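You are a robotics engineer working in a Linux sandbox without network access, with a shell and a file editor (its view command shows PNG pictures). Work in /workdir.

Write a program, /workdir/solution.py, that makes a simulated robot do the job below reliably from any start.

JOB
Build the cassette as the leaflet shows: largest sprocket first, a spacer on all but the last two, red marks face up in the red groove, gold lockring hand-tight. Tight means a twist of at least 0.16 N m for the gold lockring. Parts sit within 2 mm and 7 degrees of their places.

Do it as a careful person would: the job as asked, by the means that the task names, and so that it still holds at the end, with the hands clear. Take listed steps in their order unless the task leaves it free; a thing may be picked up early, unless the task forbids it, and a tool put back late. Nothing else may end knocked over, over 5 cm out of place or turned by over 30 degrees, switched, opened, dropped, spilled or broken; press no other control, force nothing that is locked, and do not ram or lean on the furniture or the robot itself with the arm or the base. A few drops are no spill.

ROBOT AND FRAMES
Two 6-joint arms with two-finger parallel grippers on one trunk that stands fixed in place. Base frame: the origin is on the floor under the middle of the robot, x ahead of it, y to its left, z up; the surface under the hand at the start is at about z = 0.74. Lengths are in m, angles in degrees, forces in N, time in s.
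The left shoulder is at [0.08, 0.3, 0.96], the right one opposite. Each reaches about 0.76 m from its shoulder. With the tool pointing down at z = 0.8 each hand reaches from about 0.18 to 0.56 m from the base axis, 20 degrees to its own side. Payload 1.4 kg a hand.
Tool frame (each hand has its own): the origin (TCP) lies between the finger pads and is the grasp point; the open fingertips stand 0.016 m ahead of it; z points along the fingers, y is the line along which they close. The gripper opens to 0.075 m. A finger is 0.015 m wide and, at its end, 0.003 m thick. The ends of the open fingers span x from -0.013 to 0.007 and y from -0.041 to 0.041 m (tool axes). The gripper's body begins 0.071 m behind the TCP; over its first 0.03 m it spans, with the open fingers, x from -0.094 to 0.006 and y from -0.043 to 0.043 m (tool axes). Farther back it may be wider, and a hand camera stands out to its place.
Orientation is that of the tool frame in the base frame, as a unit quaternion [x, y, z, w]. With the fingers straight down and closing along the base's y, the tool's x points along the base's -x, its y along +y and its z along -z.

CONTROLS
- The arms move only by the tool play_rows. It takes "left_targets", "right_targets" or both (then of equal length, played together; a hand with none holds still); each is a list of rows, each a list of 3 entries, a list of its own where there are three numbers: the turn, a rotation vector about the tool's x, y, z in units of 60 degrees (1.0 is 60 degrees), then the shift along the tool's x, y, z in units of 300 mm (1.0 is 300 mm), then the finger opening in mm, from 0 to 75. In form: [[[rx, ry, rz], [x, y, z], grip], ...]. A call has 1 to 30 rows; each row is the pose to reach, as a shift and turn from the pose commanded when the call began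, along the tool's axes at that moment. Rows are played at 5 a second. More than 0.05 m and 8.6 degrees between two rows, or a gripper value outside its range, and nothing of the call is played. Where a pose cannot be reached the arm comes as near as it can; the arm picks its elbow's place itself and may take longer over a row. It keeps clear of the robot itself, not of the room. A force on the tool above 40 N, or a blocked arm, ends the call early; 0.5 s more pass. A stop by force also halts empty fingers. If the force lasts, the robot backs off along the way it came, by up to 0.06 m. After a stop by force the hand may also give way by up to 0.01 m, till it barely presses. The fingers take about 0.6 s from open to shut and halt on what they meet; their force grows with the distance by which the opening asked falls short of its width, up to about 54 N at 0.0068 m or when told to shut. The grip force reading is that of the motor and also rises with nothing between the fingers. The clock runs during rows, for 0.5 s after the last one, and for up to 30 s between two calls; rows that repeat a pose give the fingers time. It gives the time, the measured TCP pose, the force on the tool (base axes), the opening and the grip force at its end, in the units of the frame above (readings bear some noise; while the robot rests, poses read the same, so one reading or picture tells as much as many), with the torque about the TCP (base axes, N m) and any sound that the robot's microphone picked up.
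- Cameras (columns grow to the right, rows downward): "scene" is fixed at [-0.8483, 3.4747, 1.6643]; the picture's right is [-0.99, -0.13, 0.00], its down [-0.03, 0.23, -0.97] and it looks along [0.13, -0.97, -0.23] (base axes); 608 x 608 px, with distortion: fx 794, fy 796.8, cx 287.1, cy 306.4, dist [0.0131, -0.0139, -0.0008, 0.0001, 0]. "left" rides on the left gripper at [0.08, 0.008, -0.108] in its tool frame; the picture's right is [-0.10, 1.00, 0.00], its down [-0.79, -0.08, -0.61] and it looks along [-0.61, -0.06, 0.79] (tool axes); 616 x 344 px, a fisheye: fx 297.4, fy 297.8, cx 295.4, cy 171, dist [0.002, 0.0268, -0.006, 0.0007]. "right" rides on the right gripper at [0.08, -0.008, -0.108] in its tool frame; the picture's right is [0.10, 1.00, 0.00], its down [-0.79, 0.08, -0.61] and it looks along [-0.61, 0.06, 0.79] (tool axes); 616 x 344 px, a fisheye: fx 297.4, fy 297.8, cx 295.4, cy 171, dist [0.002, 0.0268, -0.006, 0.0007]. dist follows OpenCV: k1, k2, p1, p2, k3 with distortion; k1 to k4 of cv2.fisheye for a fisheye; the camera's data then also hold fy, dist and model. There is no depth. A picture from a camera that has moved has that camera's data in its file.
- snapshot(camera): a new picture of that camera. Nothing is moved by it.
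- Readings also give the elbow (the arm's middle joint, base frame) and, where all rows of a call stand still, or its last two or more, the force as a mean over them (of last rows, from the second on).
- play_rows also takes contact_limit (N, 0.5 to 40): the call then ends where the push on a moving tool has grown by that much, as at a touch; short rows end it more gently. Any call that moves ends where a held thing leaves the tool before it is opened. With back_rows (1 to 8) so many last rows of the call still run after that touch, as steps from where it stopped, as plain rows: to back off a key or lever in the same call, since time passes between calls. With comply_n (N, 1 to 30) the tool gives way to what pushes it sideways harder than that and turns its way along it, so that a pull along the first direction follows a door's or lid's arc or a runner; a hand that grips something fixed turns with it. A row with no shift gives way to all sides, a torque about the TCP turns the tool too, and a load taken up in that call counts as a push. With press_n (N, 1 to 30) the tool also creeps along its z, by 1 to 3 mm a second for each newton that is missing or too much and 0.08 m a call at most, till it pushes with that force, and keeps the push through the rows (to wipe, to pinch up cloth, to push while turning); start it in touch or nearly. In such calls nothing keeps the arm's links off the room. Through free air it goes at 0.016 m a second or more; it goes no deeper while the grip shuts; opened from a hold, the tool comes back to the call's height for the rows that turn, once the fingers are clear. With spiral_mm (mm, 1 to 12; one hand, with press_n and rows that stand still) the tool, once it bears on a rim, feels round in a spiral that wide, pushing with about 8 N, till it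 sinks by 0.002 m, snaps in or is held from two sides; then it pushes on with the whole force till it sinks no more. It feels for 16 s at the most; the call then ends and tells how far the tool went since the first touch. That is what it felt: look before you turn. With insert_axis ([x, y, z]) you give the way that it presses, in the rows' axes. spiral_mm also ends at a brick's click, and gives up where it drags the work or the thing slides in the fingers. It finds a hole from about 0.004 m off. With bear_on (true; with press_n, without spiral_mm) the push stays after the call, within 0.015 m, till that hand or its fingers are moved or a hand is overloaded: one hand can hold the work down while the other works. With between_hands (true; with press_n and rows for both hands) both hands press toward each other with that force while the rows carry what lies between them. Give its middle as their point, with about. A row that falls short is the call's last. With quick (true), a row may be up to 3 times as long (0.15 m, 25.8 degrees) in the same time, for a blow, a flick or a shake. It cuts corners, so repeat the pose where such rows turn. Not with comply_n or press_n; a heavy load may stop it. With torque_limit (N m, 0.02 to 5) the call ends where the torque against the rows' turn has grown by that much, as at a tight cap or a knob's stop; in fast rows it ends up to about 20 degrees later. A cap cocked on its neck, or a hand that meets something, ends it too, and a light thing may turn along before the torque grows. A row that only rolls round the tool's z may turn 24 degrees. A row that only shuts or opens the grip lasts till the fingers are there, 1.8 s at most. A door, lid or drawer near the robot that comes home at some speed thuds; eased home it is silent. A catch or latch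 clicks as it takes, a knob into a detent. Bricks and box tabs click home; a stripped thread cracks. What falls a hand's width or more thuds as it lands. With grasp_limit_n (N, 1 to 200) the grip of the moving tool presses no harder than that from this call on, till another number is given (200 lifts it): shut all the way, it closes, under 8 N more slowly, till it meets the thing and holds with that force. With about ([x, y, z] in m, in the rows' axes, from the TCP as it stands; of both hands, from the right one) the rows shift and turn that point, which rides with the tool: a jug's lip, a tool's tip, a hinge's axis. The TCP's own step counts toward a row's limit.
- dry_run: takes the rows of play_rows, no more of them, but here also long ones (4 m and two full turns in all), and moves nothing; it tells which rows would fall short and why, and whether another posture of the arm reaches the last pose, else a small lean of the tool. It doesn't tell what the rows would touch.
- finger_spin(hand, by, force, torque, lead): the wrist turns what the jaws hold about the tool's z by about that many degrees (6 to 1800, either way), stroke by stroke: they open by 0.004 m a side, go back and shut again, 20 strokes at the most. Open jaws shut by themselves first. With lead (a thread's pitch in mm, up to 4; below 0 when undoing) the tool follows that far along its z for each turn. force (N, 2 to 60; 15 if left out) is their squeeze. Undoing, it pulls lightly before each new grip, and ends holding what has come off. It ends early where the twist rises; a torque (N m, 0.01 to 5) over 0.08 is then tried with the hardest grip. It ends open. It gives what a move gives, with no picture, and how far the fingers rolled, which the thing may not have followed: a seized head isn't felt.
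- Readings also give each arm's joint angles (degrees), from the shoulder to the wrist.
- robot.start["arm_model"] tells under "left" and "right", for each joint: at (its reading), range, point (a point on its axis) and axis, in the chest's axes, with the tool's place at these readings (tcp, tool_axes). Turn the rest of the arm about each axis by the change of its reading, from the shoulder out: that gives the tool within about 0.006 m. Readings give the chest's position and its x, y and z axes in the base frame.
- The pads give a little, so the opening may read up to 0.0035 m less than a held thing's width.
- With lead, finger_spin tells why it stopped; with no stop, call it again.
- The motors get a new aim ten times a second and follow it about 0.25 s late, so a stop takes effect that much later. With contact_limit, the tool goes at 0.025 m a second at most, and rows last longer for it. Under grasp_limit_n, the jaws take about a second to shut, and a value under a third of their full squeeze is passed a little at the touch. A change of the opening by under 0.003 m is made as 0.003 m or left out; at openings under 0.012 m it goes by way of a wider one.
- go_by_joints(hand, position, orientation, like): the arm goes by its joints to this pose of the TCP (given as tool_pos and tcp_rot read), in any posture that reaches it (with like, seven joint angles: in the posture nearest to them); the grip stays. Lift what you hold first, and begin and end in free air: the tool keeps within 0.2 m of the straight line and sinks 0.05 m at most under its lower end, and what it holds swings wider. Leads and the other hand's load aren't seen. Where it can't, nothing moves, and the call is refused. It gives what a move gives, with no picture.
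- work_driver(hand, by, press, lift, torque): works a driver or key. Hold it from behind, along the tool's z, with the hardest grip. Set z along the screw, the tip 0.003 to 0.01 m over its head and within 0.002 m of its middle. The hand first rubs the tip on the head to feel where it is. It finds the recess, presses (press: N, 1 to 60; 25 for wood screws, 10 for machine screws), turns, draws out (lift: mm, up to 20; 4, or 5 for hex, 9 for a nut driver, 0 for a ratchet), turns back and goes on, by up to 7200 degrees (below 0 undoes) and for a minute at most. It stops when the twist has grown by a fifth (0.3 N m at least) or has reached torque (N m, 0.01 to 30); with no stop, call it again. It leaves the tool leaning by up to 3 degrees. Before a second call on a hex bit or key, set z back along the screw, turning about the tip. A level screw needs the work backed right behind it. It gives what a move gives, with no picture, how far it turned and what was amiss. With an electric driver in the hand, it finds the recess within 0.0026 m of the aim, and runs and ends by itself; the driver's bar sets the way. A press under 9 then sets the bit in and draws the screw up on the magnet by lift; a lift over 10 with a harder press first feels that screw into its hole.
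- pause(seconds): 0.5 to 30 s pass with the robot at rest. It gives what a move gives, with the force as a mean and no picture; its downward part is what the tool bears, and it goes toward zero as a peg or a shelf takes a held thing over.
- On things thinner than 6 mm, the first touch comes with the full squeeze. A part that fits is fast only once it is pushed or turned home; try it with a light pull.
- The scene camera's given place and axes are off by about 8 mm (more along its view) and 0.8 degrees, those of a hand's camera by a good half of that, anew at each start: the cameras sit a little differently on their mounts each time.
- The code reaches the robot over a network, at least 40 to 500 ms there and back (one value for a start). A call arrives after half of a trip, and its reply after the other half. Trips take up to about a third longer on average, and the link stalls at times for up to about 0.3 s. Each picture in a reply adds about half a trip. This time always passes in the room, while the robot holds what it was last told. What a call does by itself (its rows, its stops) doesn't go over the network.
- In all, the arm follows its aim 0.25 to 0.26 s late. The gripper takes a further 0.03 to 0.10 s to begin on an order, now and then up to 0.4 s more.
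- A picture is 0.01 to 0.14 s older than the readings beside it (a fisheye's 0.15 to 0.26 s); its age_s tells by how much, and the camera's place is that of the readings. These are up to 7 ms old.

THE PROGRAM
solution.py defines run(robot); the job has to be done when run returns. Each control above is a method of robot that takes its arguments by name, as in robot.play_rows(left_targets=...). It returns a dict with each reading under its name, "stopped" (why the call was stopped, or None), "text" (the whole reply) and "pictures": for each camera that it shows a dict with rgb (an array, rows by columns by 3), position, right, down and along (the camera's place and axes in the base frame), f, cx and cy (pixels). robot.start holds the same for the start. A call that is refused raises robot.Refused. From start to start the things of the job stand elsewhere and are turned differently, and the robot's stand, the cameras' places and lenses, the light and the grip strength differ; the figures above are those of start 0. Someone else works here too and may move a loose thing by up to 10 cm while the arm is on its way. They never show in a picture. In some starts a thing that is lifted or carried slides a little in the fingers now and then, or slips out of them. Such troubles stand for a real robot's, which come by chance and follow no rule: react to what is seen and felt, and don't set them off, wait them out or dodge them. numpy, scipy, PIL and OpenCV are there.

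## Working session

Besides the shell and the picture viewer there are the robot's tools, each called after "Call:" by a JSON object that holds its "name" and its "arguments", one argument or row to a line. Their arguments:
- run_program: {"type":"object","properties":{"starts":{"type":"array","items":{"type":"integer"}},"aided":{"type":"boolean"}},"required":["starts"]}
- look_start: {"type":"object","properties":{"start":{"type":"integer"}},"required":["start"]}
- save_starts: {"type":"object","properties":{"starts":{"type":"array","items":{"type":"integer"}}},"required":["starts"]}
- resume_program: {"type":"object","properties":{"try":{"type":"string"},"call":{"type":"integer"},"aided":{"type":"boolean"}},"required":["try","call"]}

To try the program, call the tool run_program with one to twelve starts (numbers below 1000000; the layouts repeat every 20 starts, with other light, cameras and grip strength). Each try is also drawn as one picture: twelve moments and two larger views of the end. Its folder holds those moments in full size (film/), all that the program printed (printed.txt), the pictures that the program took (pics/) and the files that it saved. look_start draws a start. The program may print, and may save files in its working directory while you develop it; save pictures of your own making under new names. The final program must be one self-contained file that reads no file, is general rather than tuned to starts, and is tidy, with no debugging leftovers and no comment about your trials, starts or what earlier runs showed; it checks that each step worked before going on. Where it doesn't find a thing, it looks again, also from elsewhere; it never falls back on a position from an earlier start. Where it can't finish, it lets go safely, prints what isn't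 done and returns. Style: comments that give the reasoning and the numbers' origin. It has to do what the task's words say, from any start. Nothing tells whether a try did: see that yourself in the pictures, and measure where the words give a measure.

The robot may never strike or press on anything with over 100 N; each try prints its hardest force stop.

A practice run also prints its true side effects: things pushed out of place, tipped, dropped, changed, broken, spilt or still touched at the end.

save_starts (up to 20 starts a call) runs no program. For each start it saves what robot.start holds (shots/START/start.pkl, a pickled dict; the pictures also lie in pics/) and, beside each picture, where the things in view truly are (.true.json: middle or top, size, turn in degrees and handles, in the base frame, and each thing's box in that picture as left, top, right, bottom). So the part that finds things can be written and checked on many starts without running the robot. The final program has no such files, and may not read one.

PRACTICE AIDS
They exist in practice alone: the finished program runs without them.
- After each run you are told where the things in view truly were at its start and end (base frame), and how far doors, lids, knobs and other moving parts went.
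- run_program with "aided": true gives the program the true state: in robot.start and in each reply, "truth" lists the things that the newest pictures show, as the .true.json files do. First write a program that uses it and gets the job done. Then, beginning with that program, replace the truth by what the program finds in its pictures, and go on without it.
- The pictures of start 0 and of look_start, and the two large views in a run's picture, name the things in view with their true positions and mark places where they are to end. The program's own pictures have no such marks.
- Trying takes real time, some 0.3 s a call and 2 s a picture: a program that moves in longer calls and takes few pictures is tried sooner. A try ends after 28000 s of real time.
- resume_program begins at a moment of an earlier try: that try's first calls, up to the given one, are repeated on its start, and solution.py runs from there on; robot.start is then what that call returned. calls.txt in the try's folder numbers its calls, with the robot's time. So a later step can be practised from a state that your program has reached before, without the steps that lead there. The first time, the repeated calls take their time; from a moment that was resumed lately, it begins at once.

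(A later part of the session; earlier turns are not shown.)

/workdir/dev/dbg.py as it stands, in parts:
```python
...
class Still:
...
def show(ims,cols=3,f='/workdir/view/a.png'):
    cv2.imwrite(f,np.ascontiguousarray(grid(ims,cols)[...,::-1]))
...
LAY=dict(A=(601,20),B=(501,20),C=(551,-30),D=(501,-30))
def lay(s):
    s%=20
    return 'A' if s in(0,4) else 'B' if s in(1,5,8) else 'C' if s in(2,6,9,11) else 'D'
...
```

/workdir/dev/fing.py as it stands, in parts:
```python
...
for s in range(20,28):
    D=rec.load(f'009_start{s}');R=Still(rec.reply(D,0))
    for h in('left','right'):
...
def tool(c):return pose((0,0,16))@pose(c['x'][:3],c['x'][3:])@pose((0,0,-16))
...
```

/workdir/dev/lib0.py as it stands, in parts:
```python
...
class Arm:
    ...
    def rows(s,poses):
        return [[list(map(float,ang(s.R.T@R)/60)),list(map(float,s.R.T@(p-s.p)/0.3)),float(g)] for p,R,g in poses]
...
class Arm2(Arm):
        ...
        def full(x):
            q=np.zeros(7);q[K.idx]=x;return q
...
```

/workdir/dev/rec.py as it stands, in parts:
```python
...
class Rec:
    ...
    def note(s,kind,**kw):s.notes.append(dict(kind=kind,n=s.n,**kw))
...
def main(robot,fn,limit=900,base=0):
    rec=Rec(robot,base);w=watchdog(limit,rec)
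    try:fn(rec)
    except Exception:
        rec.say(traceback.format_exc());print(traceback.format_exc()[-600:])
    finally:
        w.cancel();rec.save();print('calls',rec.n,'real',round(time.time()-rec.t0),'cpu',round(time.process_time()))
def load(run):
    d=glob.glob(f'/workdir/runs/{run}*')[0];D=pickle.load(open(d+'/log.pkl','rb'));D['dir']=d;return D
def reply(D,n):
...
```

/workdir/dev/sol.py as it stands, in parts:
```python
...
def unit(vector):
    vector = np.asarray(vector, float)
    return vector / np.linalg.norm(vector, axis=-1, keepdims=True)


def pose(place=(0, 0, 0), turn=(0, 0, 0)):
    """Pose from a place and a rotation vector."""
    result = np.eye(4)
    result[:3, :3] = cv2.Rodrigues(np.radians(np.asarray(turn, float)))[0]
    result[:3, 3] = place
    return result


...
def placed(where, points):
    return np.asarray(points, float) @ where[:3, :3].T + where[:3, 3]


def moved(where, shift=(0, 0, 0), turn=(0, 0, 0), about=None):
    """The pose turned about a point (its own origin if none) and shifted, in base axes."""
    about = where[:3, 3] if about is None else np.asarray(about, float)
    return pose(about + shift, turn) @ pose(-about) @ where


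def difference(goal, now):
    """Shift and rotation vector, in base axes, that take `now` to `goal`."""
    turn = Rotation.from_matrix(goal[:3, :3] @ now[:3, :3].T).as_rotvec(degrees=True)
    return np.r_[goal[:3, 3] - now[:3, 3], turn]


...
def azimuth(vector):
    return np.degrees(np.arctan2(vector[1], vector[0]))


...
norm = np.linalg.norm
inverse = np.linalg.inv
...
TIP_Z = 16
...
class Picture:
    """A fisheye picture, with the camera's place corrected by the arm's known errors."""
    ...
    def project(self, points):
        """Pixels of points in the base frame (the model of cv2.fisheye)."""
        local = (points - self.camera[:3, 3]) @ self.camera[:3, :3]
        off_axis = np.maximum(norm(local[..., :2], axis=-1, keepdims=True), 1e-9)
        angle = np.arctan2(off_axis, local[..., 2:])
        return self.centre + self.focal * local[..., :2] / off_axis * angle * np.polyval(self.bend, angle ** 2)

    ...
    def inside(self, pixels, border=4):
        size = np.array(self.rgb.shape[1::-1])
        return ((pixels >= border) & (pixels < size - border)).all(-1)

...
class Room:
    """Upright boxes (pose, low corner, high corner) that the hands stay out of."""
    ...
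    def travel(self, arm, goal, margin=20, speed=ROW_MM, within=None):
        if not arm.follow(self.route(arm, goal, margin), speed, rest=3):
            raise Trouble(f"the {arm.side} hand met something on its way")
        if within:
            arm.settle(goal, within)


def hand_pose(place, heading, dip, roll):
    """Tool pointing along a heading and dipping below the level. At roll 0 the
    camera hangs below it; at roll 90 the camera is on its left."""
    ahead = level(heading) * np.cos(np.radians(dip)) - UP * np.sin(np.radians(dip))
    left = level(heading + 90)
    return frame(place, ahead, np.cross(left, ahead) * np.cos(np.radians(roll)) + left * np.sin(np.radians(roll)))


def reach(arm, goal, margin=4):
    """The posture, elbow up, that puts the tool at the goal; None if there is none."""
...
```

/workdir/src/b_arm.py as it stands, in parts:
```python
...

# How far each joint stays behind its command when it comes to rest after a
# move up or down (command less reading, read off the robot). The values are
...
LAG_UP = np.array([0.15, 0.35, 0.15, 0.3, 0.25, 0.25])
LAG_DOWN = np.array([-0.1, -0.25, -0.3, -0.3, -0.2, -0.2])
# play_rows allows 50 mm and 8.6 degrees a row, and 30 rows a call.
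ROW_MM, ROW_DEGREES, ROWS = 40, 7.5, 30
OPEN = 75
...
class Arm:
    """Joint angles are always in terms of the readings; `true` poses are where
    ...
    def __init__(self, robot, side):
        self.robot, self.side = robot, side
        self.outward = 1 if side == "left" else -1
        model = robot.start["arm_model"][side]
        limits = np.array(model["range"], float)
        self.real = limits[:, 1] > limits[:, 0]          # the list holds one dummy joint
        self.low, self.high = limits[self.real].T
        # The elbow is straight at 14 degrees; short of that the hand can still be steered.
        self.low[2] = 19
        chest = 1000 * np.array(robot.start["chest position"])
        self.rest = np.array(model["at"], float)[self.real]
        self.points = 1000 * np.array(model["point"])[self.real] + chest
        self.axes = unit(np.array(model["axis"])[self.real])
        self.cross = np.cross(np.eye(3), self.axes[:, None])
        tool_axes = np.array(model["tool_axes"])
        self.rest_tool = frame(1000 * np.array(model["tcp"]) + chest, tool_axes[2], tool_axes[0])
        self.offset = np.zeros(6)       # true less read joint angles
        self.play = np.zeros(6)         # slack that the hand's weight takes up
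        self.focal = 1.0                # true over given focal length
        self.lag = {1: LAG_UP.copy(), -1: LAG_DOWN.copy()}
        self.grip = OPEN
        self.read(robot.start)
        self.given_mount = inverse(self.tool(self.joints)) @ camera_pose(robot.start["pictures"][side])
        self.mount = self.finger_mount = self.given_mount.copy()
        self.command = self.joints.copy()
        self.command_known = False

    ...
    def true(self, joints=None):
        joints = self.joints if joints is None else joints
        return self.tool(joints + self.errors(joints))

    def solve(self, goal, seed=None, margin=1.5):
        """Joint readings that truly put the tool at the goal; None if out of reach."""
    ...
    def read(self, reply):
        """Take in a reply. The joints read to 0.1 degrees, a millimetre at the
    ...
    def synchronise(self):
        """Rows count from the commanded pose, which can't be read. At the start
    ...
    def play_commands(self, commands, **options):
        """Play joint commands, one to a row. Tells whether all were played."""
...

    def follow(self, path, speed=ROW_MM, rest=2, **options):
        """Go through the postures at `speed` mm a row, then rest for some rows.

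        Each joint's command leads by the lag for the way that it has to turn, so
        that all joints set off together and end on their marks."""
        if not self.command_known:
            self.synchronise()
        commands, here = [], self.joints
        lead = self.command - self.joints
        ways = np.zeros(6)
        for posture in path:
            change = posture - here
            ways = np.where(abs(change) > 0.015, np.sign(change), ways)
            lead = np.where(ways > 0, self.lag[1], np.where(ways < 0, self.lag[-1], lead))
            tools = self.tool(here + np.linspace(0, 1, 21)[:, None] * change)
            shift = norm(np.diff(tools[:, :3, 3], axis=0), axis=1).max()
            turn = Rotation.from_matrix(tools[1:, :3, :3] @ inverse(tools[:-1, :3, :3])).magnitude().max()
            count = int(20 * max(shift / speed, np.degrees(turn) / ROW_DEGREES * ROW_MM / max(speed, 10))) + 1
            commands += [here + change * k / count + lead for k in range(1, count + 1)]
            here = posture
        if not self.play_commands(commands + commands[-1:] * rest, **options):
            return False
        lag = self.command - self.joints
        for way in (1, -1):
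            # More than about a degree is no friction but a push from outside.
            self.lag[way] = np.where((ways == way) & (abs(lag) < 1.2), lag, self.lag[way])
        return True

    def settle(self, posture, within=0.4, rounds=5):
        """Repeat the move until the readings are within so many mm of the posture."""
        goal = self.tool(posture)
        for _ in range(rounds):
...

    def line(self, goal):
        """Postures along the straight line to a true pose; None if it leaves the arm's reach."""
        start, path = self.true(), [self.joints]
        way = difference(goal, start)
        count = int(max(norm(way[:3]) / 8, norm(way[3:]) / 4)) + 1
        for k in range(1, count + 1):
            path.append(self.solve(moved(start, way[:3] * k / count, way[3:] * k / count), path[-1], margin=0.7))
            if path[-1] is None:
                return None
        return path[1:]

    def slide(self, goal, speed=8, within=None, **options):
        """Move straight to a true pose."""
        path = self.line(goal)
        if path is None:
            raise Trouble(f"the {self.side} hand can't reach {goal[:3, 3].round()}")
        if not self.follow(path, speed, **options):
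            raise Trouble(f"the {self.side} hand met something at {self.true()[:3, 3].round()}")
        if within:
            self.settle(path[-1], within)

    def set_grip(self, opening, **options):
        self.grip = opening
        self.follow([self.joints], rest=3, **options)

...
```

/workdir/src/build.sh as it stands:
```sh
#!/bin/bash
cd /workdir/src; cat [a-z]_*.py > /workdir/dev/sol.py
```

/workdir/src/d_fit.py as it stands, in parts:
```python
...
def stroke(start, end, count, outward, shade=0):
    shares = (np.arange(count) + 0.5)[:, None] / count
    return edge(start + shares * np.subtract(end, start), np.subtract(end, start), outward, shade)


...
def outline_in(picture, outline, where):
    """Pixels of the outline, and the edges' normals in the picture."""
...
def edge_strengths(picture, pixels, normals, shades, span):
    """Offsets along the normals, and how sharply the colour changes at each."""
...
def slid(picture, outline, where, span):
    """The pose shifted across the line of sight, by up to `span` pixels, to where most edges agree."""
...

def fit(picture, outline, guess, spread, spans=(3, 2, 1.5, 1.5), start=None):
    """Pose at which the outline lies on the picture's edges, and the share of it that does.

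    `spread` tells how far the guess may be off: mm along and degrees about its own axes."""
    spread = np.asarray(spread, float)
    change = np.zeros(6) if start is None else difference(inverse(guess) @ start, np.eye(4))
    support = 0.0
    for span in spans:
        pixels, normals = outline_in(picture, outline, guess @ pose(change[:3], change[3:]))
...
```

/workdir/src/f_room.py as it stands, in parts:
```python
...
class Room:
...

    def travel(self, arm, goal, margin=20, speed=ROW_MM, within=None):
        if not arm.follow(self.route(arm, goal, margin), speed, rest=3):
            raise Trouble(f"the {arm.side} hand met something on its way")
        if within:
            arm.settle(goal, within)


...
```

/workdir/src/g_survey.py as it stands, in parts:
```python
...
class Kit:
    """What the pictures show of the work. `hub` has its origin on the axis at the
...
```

View /workdir/view/a.png

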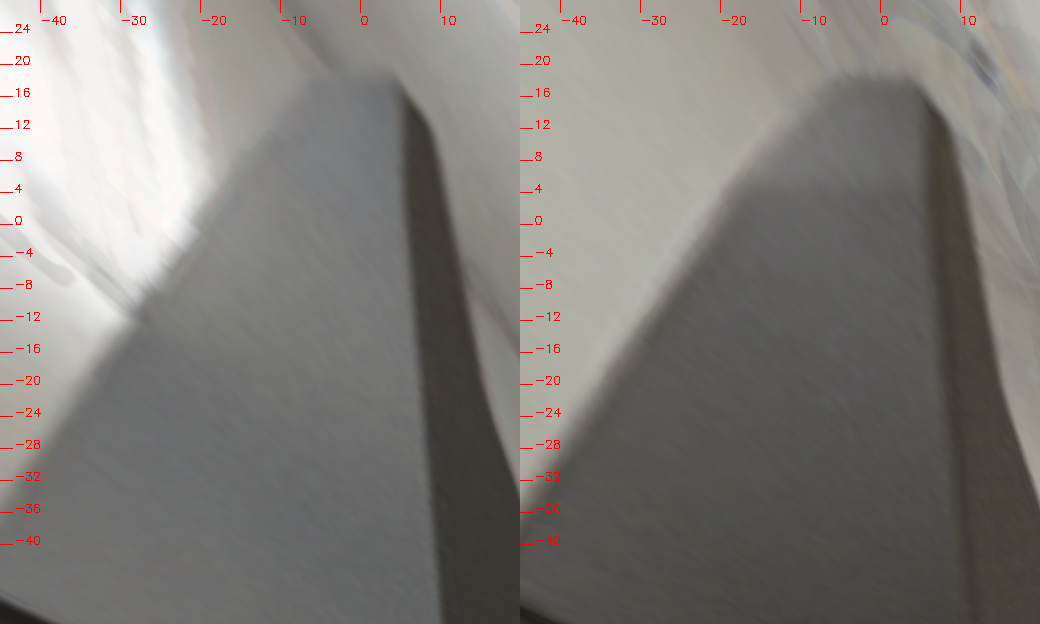

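```bash
cd /workdir
python - <<'E'
import re
p='/workdir/src/b_arm.py';s=open(p).read()
s=s.replace("ROW_MM, ROW_DEGREES, ROWS = 40, 7.5, 30","ROW_MM, ROW_DEGREES, ROWS = 40, 6.5, 30")
open(p,'w').write(s)
E
src/build.sh; cat > solution.py <<'E'
import sys;sys.path.insert(0,'/workdir/dev')
import rec
from sol import *
def job(r):
    A={h:Arm(r,h) for h in('left','right')};room=Room(A)
    room.boxes.update(low=(pose(),(0,-900,0),(1500,900,840)),kit=(pose(),(430,-400,0),(1500,400,920)),leaf=(pose((615,0,745),(0,29,0)),(0,-230,-50),(300,230,310)))
    for h,a in A.items():a.synchronise();a.slide(moved(a.true(),(-40,0,90)),30)
    a=A['left'];q=reach(a,hand_pose((470,20,990),0,0,90));room.travel(a,q,30)
    T0=a.tool(a.command)
    def go(ds,tag):
        cs=[a.solve(moved(T0,d[:3],d[3:]),a.command) for d in ds];a.play_commands(cs)
        r.note('s',tag=tag,d=np.array(ds[-1]),cmd=a.command.copy(),q=a.joints.copy(),p=1000*np.array(r.last['left_tool_pos']),F=a.force,t=r.last['time'])
    for ax,st in((0,.3),(1,.3),(2,.5)):
        for k in list(range(0,10))+list(range(10,-10,-1))+list(range(-10,1)):
            go([np.eye(6)[ax]*k*st],f'ramp{ax}')
    for d in[(0,0,10),(0,0,0),(8,8,0),(0,0,0)]:
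        for k in range(4):go([np.r_[d,0,0,0.]]*(1 if k<3 else 15),'time')
    for d in [(0,0,8),(0,0,-8),(8,0,0),(-8,0,0),(0,8,0),(0,-8,0)]:
        go([np.r_[d,0,0,0.]]*3,'away');go([np.zeros(6)]*3,'back')
        go([np.r_[1,1,1.6,0,0,0.]*v for v in(2,2,-1.6,-1.6,1.3,1.3,-1,-1,.7,.7,-.4,-.4,0,0)],'dither')
def run(robot):rec.main(robot,job,500)
E
timeout 200 python dev/fake.py
```

```text
calls 162 real 1 cpu 1
```

Call:
{"name": "run_program", "arguments": {
  "starts": [22,23,26],
  "aided": true
}}

```text
start 22: the program ran to its end; ended at 196 s after 162 calls; force stops 0; side effects: none; picture: runs/010_start22/film.png
truly, at the start (base frame, m): thirty-two-tooth sprocket middle [0.586, 0.215, 0.822], turned -90.0 degrees; cassette spacer middle [0.396, 0.092, 0.763], turned -90.0 degrees; twenty-eight-tooth sprocket middle [0.566, -0.275, 0.814], turned -90.0 degrees; cassette spacer middle [0.471, 0.092, 0.763], turned -90.0 degrees; twenty-four-tooth sprocket middle [0.516, 0.215, 0.806], turned -90.0 degrees; cassette spacer middle [0.546, 0.092, 0.763], turned -90.0 degrees; twenty-one-tooth sprocket middle [0.486, -0.275, 0.8], turned -90.0 degrees; cassette spacer middle [0.396, -0.152, 0.763], turned -90.0 degrees; eighteen-tooth sprocket middle [0.451, 0.214, 0.795], turned -90.0 degrees; cassette spacer middle [0.471, -0.152, 0.763], turned -90.0 degrees; sixteen-tooth sprocket middle [0.411, -0.277, 0.791], turned -90.0 degrees; cassette spacer middle [0.546, -0.152, 0.763], turned -90.0 degrees; fourteen-tooth sprocket middle [0.391, 0.213, 0.787], turned -90.0 degrees; twelve-tooth sprocket middle [0.406, 0.012, 0.764], turned -90.0 degrees; gold lockring middle [0.406, -0.072, 0.764], turned -90.0 degrees; red t-shirt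 middle [0.508, -0.576, 0.77], its own corners (two of the hem, then the upper outer ends) [[0.601, -0.503, 0.743], [0.464, -0.539, 0.742], [0.468, -0.559, 0.754], [0.591, -0.587, 0.741]], the middle of its top edge [0.448, -0.611, 0.745], 19% lying open
truly, at the end (base frame, m): thirty-two-tooth sprocket middle [0.586, 0.215, 0.822], turned -90.0 degrees; cassette spacer middle [0.396, 0.092, 0.763], turned -90.0 degrees; twenty-eight-tooth sprocket middle [0.566, -0.275, 0.814], turned -90.0 degrees; cassette spacer middle [0.471, 0.092, 0.763], turned -90.0 degrees; twenty-four-tooth sprocket middle [0.516, 0.215, 0.806], turned -90.0 degrees; cassette spacer middle [0.546, 0.092, 0.763], turned -90.0 degrees; twenty-one-tooth sprocket middle [0.486, -0.275, 0.8], turned -90.0 degrees; cassette spacer middle [0.396, -0.152, 0.763], turned -90.0 degrees; eighteen-tooth sprocket middle [0.451, 0.214, 0.795], turned -90.0 degrees; cassette spacer middle [0.471, -0.152, 0.763], turned -90.0 degrees; sixteen-tooth sprocket middle [0.411, -0.277, 0.791], turned -90.0 degrees; cassette spacer middle [0.546, -0.152, 0.763], turned -90.0 degrees; fourteen-tooth sprocket middle [0.391, 0.213, 0.787], turned -90.0 degrees; twelve-tooth sprocket middle [0.406, 0.012, 0.764], turned -90.0 degrees; gold lockring middle [0.406, -0.072, 0.764], turned -90.0 degrees; hub stand middle [0.551, -0.03, 0.835], turned -90.0 degrees
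calls 162 real 135 cpu 1

start 23: the program ran to its end; ended at 187 s after 162 calls; force stops 0; side effects: none; picture: runs/010_start23/film.png
truly, at the start (base frame, m): thirty-two-tooth sprocket middle [0.536, 0.215, 0.822], turned -90.0 degrees; cassette spacer middle [0.346, 0.092, 0.763], turned -90.0 degrees; twenty-eight-tooth sprocket middle [0.516, -0.275, 0.814], turned -90.0 degrees; cassette spacer middle [0.421, 0.092, 0.763], turned -90.0 degrees; twenty-four-tooth sprocket middle [0.466, 0.215, 0.806], turned -90.0 degrees; cassette spacer middle [0.496, 0.092, 0.763], turned -90.0 degrees; twenty-one-tooth sprocket middle [0.436, -0.275, 0.8], turned -90.0 degrees; cassette spacer middle [0.346, -0.152, 0.763], turned -90.0 degrees; eighteen-tooth sprocket middle [0.401, 0.214, 0.795], turned -90.0 degrees; cassette spacer middle [0.421, -0.152, 0.763], turned -90.0 degrees; sixteen-tooth sprocket middle [0.361, -0.277, 0.791], turned -90.0 degrees; cassette spacer middle [0.496, -0.152, 0.763], turned -90.0 degrees; fourteen-tooth sprocket middle [0.341, 0.213, 0.787], turned -90.0 degrees; twelve-tooth sprocket middle [0.356, 0.012, 0.764], turned -90.0 degrees; gold lockring middle [0.356, -0.072, 0.764], turned -90.0 degrees; red t-shirt middle [0.458, -0.576, 0.77], its own corners (two of the hem, then the upper outer ends) [[0.551, -0.503, 0.743], [0.414, -0.539, 0.742], [0.418, -0.559, 0.754], [0.541, -0.587, 0.741]], the middle of its top edge [0.398, -0.611, 0.745], 19% lying open
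truly, at the end (base frame, m): thirty-two-tooth sprocket middle [0.536, 0.215, 0.822], turned -90.0 degrees; cassette spacer middle [0.346, 0.092, 0.763], turned -90.0 degrees; twenty-eight-tooth sprocket middle [0.516, -0.275, 0.814], turned -90.0 degrees; cassette spacer middle [0.421, 0.092, 0.763], turned -90.0 degrees; twenty-four-tooth sprocket middle [0.466, 0.215, 0.806], turned -90.0 degrees; cassette spacer middle [0.496, 0.092, 0.763], turned -90.0 degrees; twenty-one-tooth sprocket middle [0.436, -0.275, 0.8], turned -90.0 degrees; cassette spacer middle [0.346, -0.152, 0.763], turned -90.0 degrees; eighteen-tooth sprocket middle [0.401, 0.214, 0.795], turned -90.0 degrees; cassette spacer middle [0.421, -0.152, 0.763], turned -90.0 degrees; sixteen-tooth sprocket middle [0.361, -0.277, 0.791], turned -90.0 degrees; cassette spacer middle [0.496, -0.152, 0.763], turned -90.0 degrees; fourteen-tooth sprocket middle [0.341, 0.213, 0.787], turned -90.0 degrees; twelve-tooth sprocket middle [0.356, 0.012, 0.764], turned -90.0 degrees; gold lockring middle [0.356, -0.072, 0.764], turned -90.0 degrees; hub stand middle [0.501, -0.03, 0.835], turned -90.0 degrees
calls 162 real 128 cpu 1

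start 26: the program ran to its end; ended at 203 s after 162 calls; force stops 0; side effects: none; picture: runs/010_start26/film.png
truly, at the start (base frame, m): thirty-two-tooth sprocket middle [0.586, 0.215, 0.822], turned -90.0 degrees; cassette spacer middle [0.396, 0.092, 0.763], turned -90.0 degrees; twenty-eight-tooth sprocket middle [0.566, -0.275, 0.814], turned -90.0 degrees; cassette spacer middle [0.471, 0.092, 0.763], turned -90.0 degrees; twenty-four-tooth sprocket middle [0.516, 0.215, 0.806], turned -90.0 degrees; cassette spacer middle [0.546, 0.092, 0.763], turned -90.0 degrees; twenty-one-tooth sprocket middle [0.486, -0.275, 0.8], turned -90.0 degrees; cassette spacer middle [0.396, -0.152, 0.763], turned -90.0 degrees; eighteen-tooth sprocket middle [0.451, 0.214, 0.795], turned -90.0 degrees; cassette spacer middle [0.471, -0.152, 0.763], turned -90.0 degrees; sixteen-tooth sprocket middle [0.411, -0.277, 0.791], turned -90.0 degrees; cassette spacer middle [0.546, -0.152, 0.763], turned -90.0 degrees; fourteen-tooth sprocket middle [0.391, 0.213, 0.787], turned -90.0 degrees; twelve-tooth sprocket middle [0.406, 0.012, 0.764], turned -90.0 degrees; gold lockring middle [0.406, -0.072, 0.764], turned -90.0 degrees; red t-shirt middle [0.508, -0.576, 0.77], its own corners (two of the hem, then the upper outer ends) [[0.601, -0.503, 0.743], [0.464, -0.539, 0.742], [0.468, -0.559, 0.754], [0.591, -0.587, 0.741]], the middle of its top edge [0.448, -0.611, 0.745], 19% lying open
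truly, at the end (base frame, m): thirty-two-tooth sprocket middle [0.586, 0.215, 0.822], turned -90.0 degrees; cassette spacer middle [0.396, 0.092, 0.763], turned -90.0 degrees; twenty-eight-tooth sprocket middle [0.566, -0.275, 0.814], turned -90.0 degrees; cassette spacer middle [0.471, 0.092, 0.763], turned -90.0 degrees; twenty-four-tooth sprocket middle [0.516, 0.215, 0.806], turned -90.0 degrees; cassette spacer middle [0.546, 0.092, 0.763], turned -90.0 degrees; twenty-one-tooth sprocket middle [0.486, -0.275, 0.8], turned -90.0 degrees; cassette spacer middle [0.396, -0.152, 0.763], turned -90.0 degrees; eighteen-tooth sprocket middle [0.451, 0.214, 0.795], turned -90.0 degrees; cassette spacer middle [0.471, -0.152, 0.763], turned -90.0 degrees; sixteen-tooth sprocket middle [0.411, -0.277, 0.791], turned -90.0 degrees; cassette spacer middle [0.546, -0.152, 0.763], turned -90.0 degrees; fourteen-tooth sprocket middle [0.391, 0.213, 0.787], turned -90.0 degrees; twelve-tooth sprocket middle [0.406, 0.012, 0.764], turned -90.0 degrees; gold lockring middle [0.406, -0.072, 0.764], turned -90.0 degrees; hub stand middle [0.551, -0.03, 0.835], turned -90.0 degrees
calls 162 real 140 cpu 1
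```

```bash
cd /workdir && python -c "import matplotlib; print(matplotlib.__version__)"; cat > /tmp/v3.py <<'E'
import sys;sys.path.insert(0,'/workdir/dev')
from dbg import *;import rec
ims=[]
for s in(22,23,26):
    D=rec.load(f'010_start{s}');a=Arm(Still(rec.reply(D,0)),'left');N=D['notes'];p0=a.tool(N[0]['cmd'])[:3,3]
    for ax in range(3):
        im=np.full((330,500,3),255,np.uint8);R=[n for n in N if n['tag']==f'ramp{ax}'];f=lambda i,v:(10+12*i,int(165-v*25))
        for v in range(-6,7):cv2.line(im,f(0,v),f(40,v),(220,220,220) if v else (0,0,0))
        for c,col in enumerate([(255,0,0),(0,160,0),(0,0,255)]):
            cv2.polylines(im,[np.array([f(i,n['p'][c]-p0[c]) for i,n in enumerate(R)])],0,col,2)
        cv2.polylines(im,[np.array([f(i,n['d'][ax]) for i,n in enumerate(R)])],0,(0,0,0),1);ims.append(im)
    print(s,'time',np.array([n['p']-p0-n['d'][:3] for n in N if n['tag']=='time']).round(1).reshape(4,12),sep='\n')
    print('back/dither',np.array([n['p']-p0-n['d'][:3] for n in N if n['tag'] in('back','dither')]).round(1).reshape(6,6),sep='\n')
show(ims,3)
E
timeout 100 python /tmp/v3.py
```

```text
22
time
[[-0.1 -0.  -3.6 -0.1 -0.  -3.8 -0.1 -0.  -3.7 -0.1 -0.  -3.5]
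 [ 0.3 -0.5  4.1  0.2 -0.5  4.1  0.2 -0.4  4.1  0.2 -0.4  3.9]
 [ 0.2 -0.4  1.9  0.  -0.4  1.8  0.  -0.4  1.8  0.  -0.3  1.7]
 [ 1.2  1.9  1.4  1.3  1.8  1.4  1.3  1.8  1.4  1.2  1.8  1.3]]
back/dither
[[ 0.9  1.6  2.4  0.6  0.2  0.1]
 [ 0.5  0.1 -2.3  0.1  0.8 -0.6]
 [ 1.8  1.3 -3.3 -1.1  0.2  0.5]
 [-1.8  1.4  0.3 -1.3  0.8 -0.7]
 [ 0.3  0.8  2.7 -0.4 -0.1 -0.1]
 [-0.9 -1.5 -3.7  0.  -0.  -1.2]]
23
time
[[-1.  -0.6 -4.5 -0.3  0.3 -4.9 -0.3  0.3 -4.8 -0.3  0.3 -4.7]
 [ 0.2  0.2  2.   0.1  0.1  2.2  0.1  0.1  2.2  0.1  0.1  2.1]
 [ 0.2 -0.2  1.3  0.1 -0.2  1.2  0.1 -0.2  1.2  0.1 -0.1  1.1]
 [ 0.5  1.3  0.9  0.6  1.4  1.1  0.6  1.3  1.1  0.5  1.3  1.1]]
back/dither
[[ 0.2  0.7  2.7 -0.3  0.9  0.5]
 [ 0.   0.5 -4.5 -0.3  0.3 -0.4]
 [ 1.8  0.3 -1.5 -0.1 -0.2  0.5]
 [-1.7 -0.4  1.1 -0.4  0.2 -1. ]
 [ 0.6  2.2  2.5 -0.3  1.1 -1.1]
 [-0.5 -0.6 -4.4  0.   0.3 -0. ]]
26
time
[[ 0.3  1.1 -3.7 -0.1  0.3 -4.1 -0.1  0.3 -4.  -0.1  0.3 -3.9]
 [ 0.  -0.   4.   0.1 -0.   3.2  0.1 -0.   3.2  0.1 -0.   3. ]
 [-1.2 -0.7  0.9 -1.  -0.3  1.  -1.  -0.3  0.9 -1.  -0.2  0.9]
 [ 0.3  2.2  0.8  0.4  2.1  0.9  0.4  2.1  0.9  0.3  1.9  1. ]]
back/dither
[[ 0.5  1.8  2.2  0.   0.5 -1.6]
 [-0.1  0.5 -4.1 -0.2  0.5  0.1]
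 [ 1.6  0.8 -1.6 -0.1  0.4 -0.9]
 [-1.7 -0.5  0.4  0.1  0.5 -0.4]
 [ 0.4  1.3  1.  -0.1  0.1 -0.6]
 [-0.8 -1.9 -2.8 -0.2 -0.  -0.8]]Traceback (most recent call last):
  File "<string>", line 1, in <module>
    import matplotlib; print(matplotlib.__version__)
    ^^^^^^^^^^^^^^^^^
ModuleNotFoundError: No module named 'matplotlib'
```

View /workdir/view/a.png

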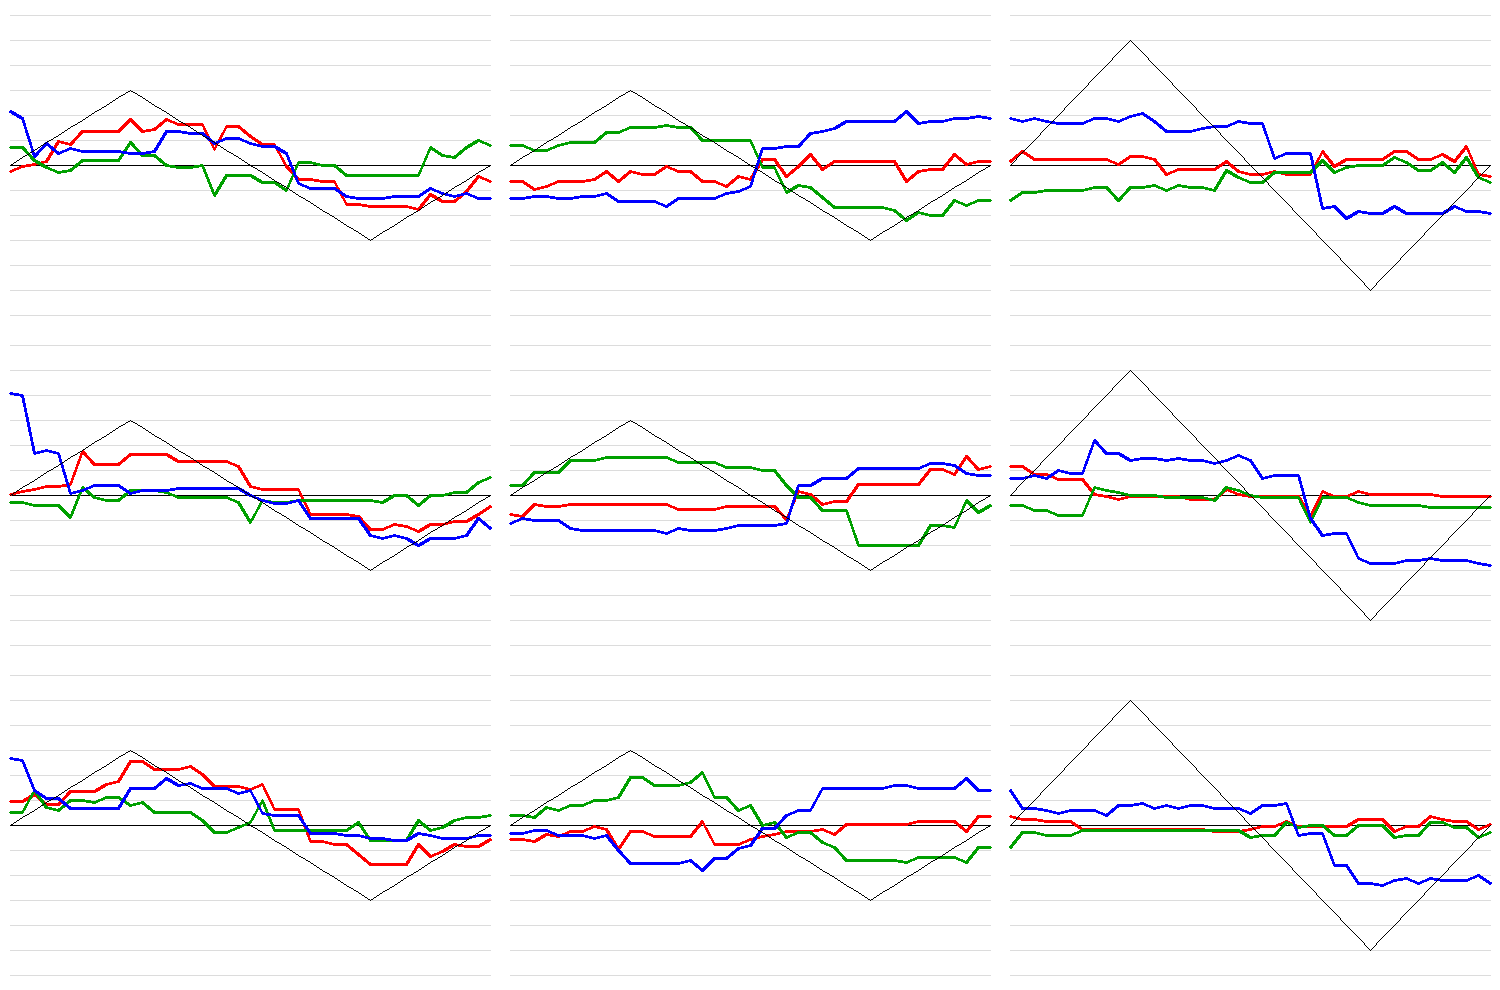

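```bash
cd /workdir
python - <<'E'
p='/workdir/src/d_fit.py';s=open(p).read()
i=s.index("def fit(")
s=s[:i]+'''class Edges:
    """The edges that a picture shows within `span` pixels of an outline."""

    def __init__(self, picture, outline, where, span):
        pixels, normals = outline_in(picture, outline, where)
        seen = picture.inside(pixels)
        self.picture, self.points, self.normals = picture, outline[seen, :3], normals[seen]
        self.pixels, self.trust = pixels[seen], np.zeros(seen.sum())
        if not seen.any():
            return
        offsets, strength = edge_strengths(picture, self.pixels, self.normals, outline[seen, 9], span + 0.25)
        before, here, after = strength[:, :-2], strength[:, 1:-1], strength[:, 2:]
        peaks = np.where((here >= before) & (here > after), here, 0)
        pick = np.arange(len(peaks)), (np.sqrt(peaks) * np.exp(-(offsets[1:-1] / span) ** 2)).argmax(1)
        bend = np.minimum(before[pick] - 2 * here[pick] + after[pick], -1e-6)
        found = offsets[1:-1][pick[1]] + 0.25 * np.clip(0.5 * (before[pick] - after[pick]) / bend, -1, 1)
        self.pixels = self.pixels + found[:, None] * self.normals
        # Steps of under 10 grey levels are the picture's grain.
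        self.trust = np.clip((peaks[pick] - 10) / 25, 0, 1)

    def misses(self, where):
        return ((self.picture.project(placed(where, self.points)) - self.pixels) * self.normals).sum(1)


def fit(views, guess, spread, start=None, spans=(3, 2, 1.5, 1.5)):
    """Pose at which outlines lie on the edges of pictures, and the share of them that does.

    `views` lists (picture, outline). `spread` tells how far the guess may be off:
    mm along and degrees about its own axes. The search begins at `start`."""
    spread = np.asarray(spread, float)
    change = np.zeros(6) if start is None else difference(inverse(guess) @ start, np.eye(4))
    for span in spans:
        edges = [Edges(picture, outline, guess @ pose(change[:3], change[3:]), span) for picture, outline in views]
        trust = np.concatenate([found.trust for found in edges])
        if len(trust) < 8:
            return guess, 0.0

        def misses(values):
            return np.concatenate([found.misses(guess @ pose(values[:3], values[3:])) for found in edges])

        miss = misses(change)
        slopes = np.stack([misses(change + 0.01 * step) - miss for step in np.eye(6)], 1) / 0.01
        for _ in range(3):
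            weights = trust / (1 + (miss / (0.4 * span)) ** 2) ** 2 / 0.5 ** 2      # an edge is good to half a pixel
            system = slopes.T @ (weights[:, None] * slopes) + np.diag(spread ** -2)
            change = change - np.linalg.solve(system, slopes.T @ (weights * miss) + change / spread ** 2)
            miss = misses(change)
    return guess @ pose(change[:3], change[3:]), np.mean((trust > 0) & (abs(miss) < 0.7))
'''
open(p,'w').write(s)

p='/workdir/src/b_arm.py';s=open(p).read()
i=s.index("# How far each joint stays");j=s.index("# play_rows allows")
s=s[:i]+s[j:]
s=s.replace("        self.lag = {1: LAG_UP.copy(), -1: LAG_DOWN.copy()}\n","")
i=s.index("    def follow(");j=s.index("    def line(")
s=s[:i]+'''    def follow(self, path, speed=ROW_MM, rest=2, **options):
        """Command the postures in turn, at `speed` mm a row, then rest for some rows."""
        if not self.command_known:
            self.synchronise()
        commands, here = [], self.command
        for posture in path:
            change = posture - here
            tools = self.tool(here + np.linspace(0, 1, 21)[:, None] * change)
            shift = norm(np.diff(tools[:, :3, 3], axis=0), axis=1).max()
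            turn = Rotation.from_matrix(tools[1:, :3, :3] @ inverse(tools[:-1, :3, :3])).magnitude().max()
            count = int(20 * max(shift / speed, np.degrees(turn) / ROW_DEGREES * ROW_MM / max(speed, 10))) + 1
            commands += [here + change * k / count for k in range(1, count + 1)]
            here = posture
        return self.play_commands(commands + commands[-1:] * rest, **options)

    def settle(self, posture, run_up, within=0.4, rounds=6):
        """Bring the readings to within so many mm of the posture.

        The joints stick and slip, so small nudges either do nothing or jump. A run-up
        in which all of them slide ends alike each time, so its aim can be corrected."""
        aim = posture + self.lead
        for _ in range(rounds):
            self.play_commands([aim + run_up * share for share in (0.6, 1, 1, 0.8, 0.6, 0.4, 0.2, 0, 0)])
            aim = aim + 0.8 * (posture - self.joints)
            self.lead = aim - posture
            miss = difference(self.tool(posture), self.tool(self.joints))
            if norm(miss[:3]) < within and norm(miss[3:]) < max(within, 0.5):
                return True
        return False

'''+s[j:]
s=s.replace("        self.grip = OPEN\n","        self.grip = OPEN\n        self.lead = np.zeros(6)\n")
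s=s.replace("def slide(self, goal, speed=8, within=None, **options)","def slide(self, goal, speed=8, **options)").replace("""        if within:
            self.settle(path[-1], within)
""","")
s=s.replace("self.follow([self.joints], rest=3, **options)","self.follow([self.command], rest=3, **options)")
s=s.replace("        start, path = self.true(), [self.joints]\n","        start, path = self.true(self.command), [self.command]\n")
open(p,'w').write(s)
p='/workdir/src/f_room.py';s=open(p).read()
s=s.replace(", speed=ROW_MM, within=None):",", speed=ROW_MM):").replace("""        if within:
            arm.settle(goal, within)
""","")
open(p,'w').write(s)
E
cat > src/e_shapes.py <<'E'


# ---------------------------------------------------------------------------
# Outlines of the fingers and the parts, measured in close-up pictures
# ---------------------------------------------------------------------------

# The outer ridge of a shut finger on the camera's side, from its tip backward (tool axes).
RIDGE = np.array([[6.4, 1.76, 12.3], [6.9, 6.25, -14.0], [7.0, 19.1, -45.0]])


def finger_outline(opening):
    parts = []
    for side in (1, -1):
        tip, bend, root = (RIDGE + (0, opening / 2, 0)) * (1, side, 1)
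        parts += [stroke(tip, bend, 12, (0, side, 0), -1), stroke(bend, root, 20, (0, side, 0), -1),
                  stroke(tip + (0, -0.4 * side, 0.7), tip + (0, -1.2 * side, 0.7), 2, (0, 0, 1), -1)]
    return np.vstack(parts)
E
cat >> src/g_survey.py <<'E'


def find_mount(arm, opened, shut):
    """Where the camera truly sits on the hand, from the dark fingers against a light background.

    The shut fingers give the direction to their tips, the open ones the distance."""
    views = [(opened, finger_outline(OPEN)), (shut, finger_outline(0))]
    opened.camera = shut.camera = arm.given_mount
    tips = pose((0, 0, TIP_Z))
    aligned, _ = slid(*views[1], np.eye(4), 35)
    sight = unit(placed(aligned, RIDGE[0]) - arm.given_mount[:3, 3])
    starts = [moved(aligned, sight * depth) for depth in np.arange(-30, 31.0)]
    start = max(starts, key=lambda where: Edges(*views[0], where, 2.5).trust.sum())
    views = [(picture, outline - np.r_[tips[:3, 3], np.zeros(7)]) for picture, outline in views]
    where, support = fit(views, tips, (6, 4, 6, 0.4, 0.4, 0.4), start @ tips, (8, 6, 4, 3, 2, 1.5))
    if support > 0.7:
        arm.mount = arm.finger_mount = tips @ inverse(where) @ arm.given_mount
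    return support
E
src/build.sh; cat > /tmp/t1.py <<'E'
import sys,time;sys.path.insert(0,'/workdir/dev')
from dbg import *;import rec
for s in range(20,28):
    D=rec.load(f'009_start{s}');R=Still(rec.reply(D,0));A={h:Arm(R,h) for h in('left','right')}
    def pic(n):
        a=A[n['h']];a.joints=n['q'];return Picture(a,rec.reply(D,n['n'])['pictures'][n['h']])
    for h,a in A.items():
        ns=[n for n in D['notes'] if n['h']==h and n['tag'] in('open','shut')][1:3]
        sup=find_mount(a,*[pic(n) for n in ns]);print(s,h,round(sup,2),difference(a.mount,a.given_mount))
    P=[pic(n) for n in D['notes'] if n['tag']=='view'];t=time.time()
    try:K=Kit(A,P)
    except Trouble as e:print(e);continue
    print('  hub',K.hub[:3,3]-np.r_[LAY[lay(s)],919],round(azimuth(K.hub[:3,0]),1),'pegs',len(K.pegs),np.array([p.place[2] for p in K.pegs]),'marks',len(K.marks),round(time.time()-t,1),len(P),A['left'].offset)
    print('  res',[round(float(np.sqrt(np.mean([norm(p.project(l.place)-px)**2 for p,px in l.pixels.items()]))),2) for l in [K.cap,K.triangle]+K.pegs],len(K.cap.pixels))
E
timeout 400 python /tmp/t1.py
```

```text
20 left 0.99 [-0.76 -0.13 -1.14 -0.22  0.3   0.37]
20 right 0.99 [-0.42  1.8   1.17 -0.04  0.13  0.26]
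the hub wasn't seen
21 left 0.99 [ 0.65 -1.36 -0.32  0.04  0.26 -0.28]
21 right 1.0 [-3.66 -0.85  2.85  0.28 -0.02  0.01]
  hub [-7.13  1.95 -1.55] 1.5 pegs 7 [763.91 764.53 762.13 763.14 765.11 764.85 765.16] marks 5 2.7 9 [ 0.07 -0.03  0.66  1.45  1.41  0.37]
  res [0.27, 0.16, 0.14, 0.31, 0.21, 0.18, 0.16, 0.35, 0.06] 3
22 left 1.0 [-0.78 -4.35  1.16 -0.18  0.11 -0.22]
22 right 0.99 [ 2.88  0.28 -1.06  0.06  0.06 -0.33]
  hub [  2.62 -13.75 -12.32] -0.9 pegs 7 [753.04 751.45 754.61 753.56 752.29 755.35 755.59] marks 8 4.7 18 [ 1.19  0.54  0.72 -3.09 -0.13  1.64]
  res [0.62, 0.21, 0.19, 0.24, 0.36, 0.23, 0.23, 0.32, 0.2] 6
23 left 1.0 [ 0.44 -0.95  3.33  0.16 -0.11 -0.24]
23 right 1.0 [ 1.89 -2.92  1.82 -0.06 -0.2   0.15]
  hub [-1.36 -3.03  5.75] 2.4 pegs 7 [768.89 772.06 769.46 771.48 772.16 770.56 772.94] marks 5 2.7 9 [-0.26 -0.65 -0.08 -0.15 -1.31 -0.58]
  res [0.38, 0.17, 0.25, 0.16, 0.23, 0.12, 0.17, 0.19, 0.1] 3
24 left 0.99 [ 4.45 -3.92 -6.28 -0.03  0.07 -0.42]
24 right 0.99 [-8.54  2.39 15.97  0.09  0.27  0.05]
the hub wasn't seen
25 left 0.99 [-10.28  -1.11   5.9   -0.25  -0.     0.21]
25 right 0.99 [-2.47  0.57  7.22  0.41 -0.56 -0.12]
the hub wasn't seen
26 left 0.99 [ 5.74  0.58 -4.94 -0.39 -0.05 -0.38]
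26 right 0.99 [3.96 1.7  0.57 0.07 0.04 0.21]
  hub [-7.8   7.34 -9.13] 0.9 pegs 7 [756.58 755.36 756.54 758.65 758.71 755.   758.3 ] marks 8 5.3 16 [-0.38  1.06  0.53  1.89  1.41 -1.51]
  res [1.54, 0.31, 0.33, 0.23, 0.21, 0.32, 0.24, 0.24, 0.23] 4
27 left 1.0 [ 6.49  3.08 -3.79 -0.03 -0.37 -0.07]
27 right 1.0 [-0.1  -2.82 -2.11  0.08  0.06 -0.06]
  hub [-10.99   0.38  -0.85] 0.7 pegs 7 [763.37 766.16 764.87 764.08 764.34 766.73 765.84] marks 5 2.7 9 [-0.33  0.31  0.06  2.68 -0.55 -3.28]
  res [0.8, 0.14, 0.33, 0.28, 0.31, 0.12, 0.27, 0.13, 0.19] 3
```

```bash
cd /workdir && cat > /tmp/v4.py <<'E'
import sys,time;sys.path.insert(0,'/workdir/dev')
from dbg import *;import rec
ims=[]
for s in(20,24,25):
    D=rec.load(f'009_start{s}')
    for n in [n for n in D['notes'] if n['tag']=='view'][6:9]:ims.append(rec.reply(D,n['n'])['pictures'][n['h']]['rgb'])
show(ims,3)
E
timeout 400 python /tmp/v4.py
```

```text
(no output)
```

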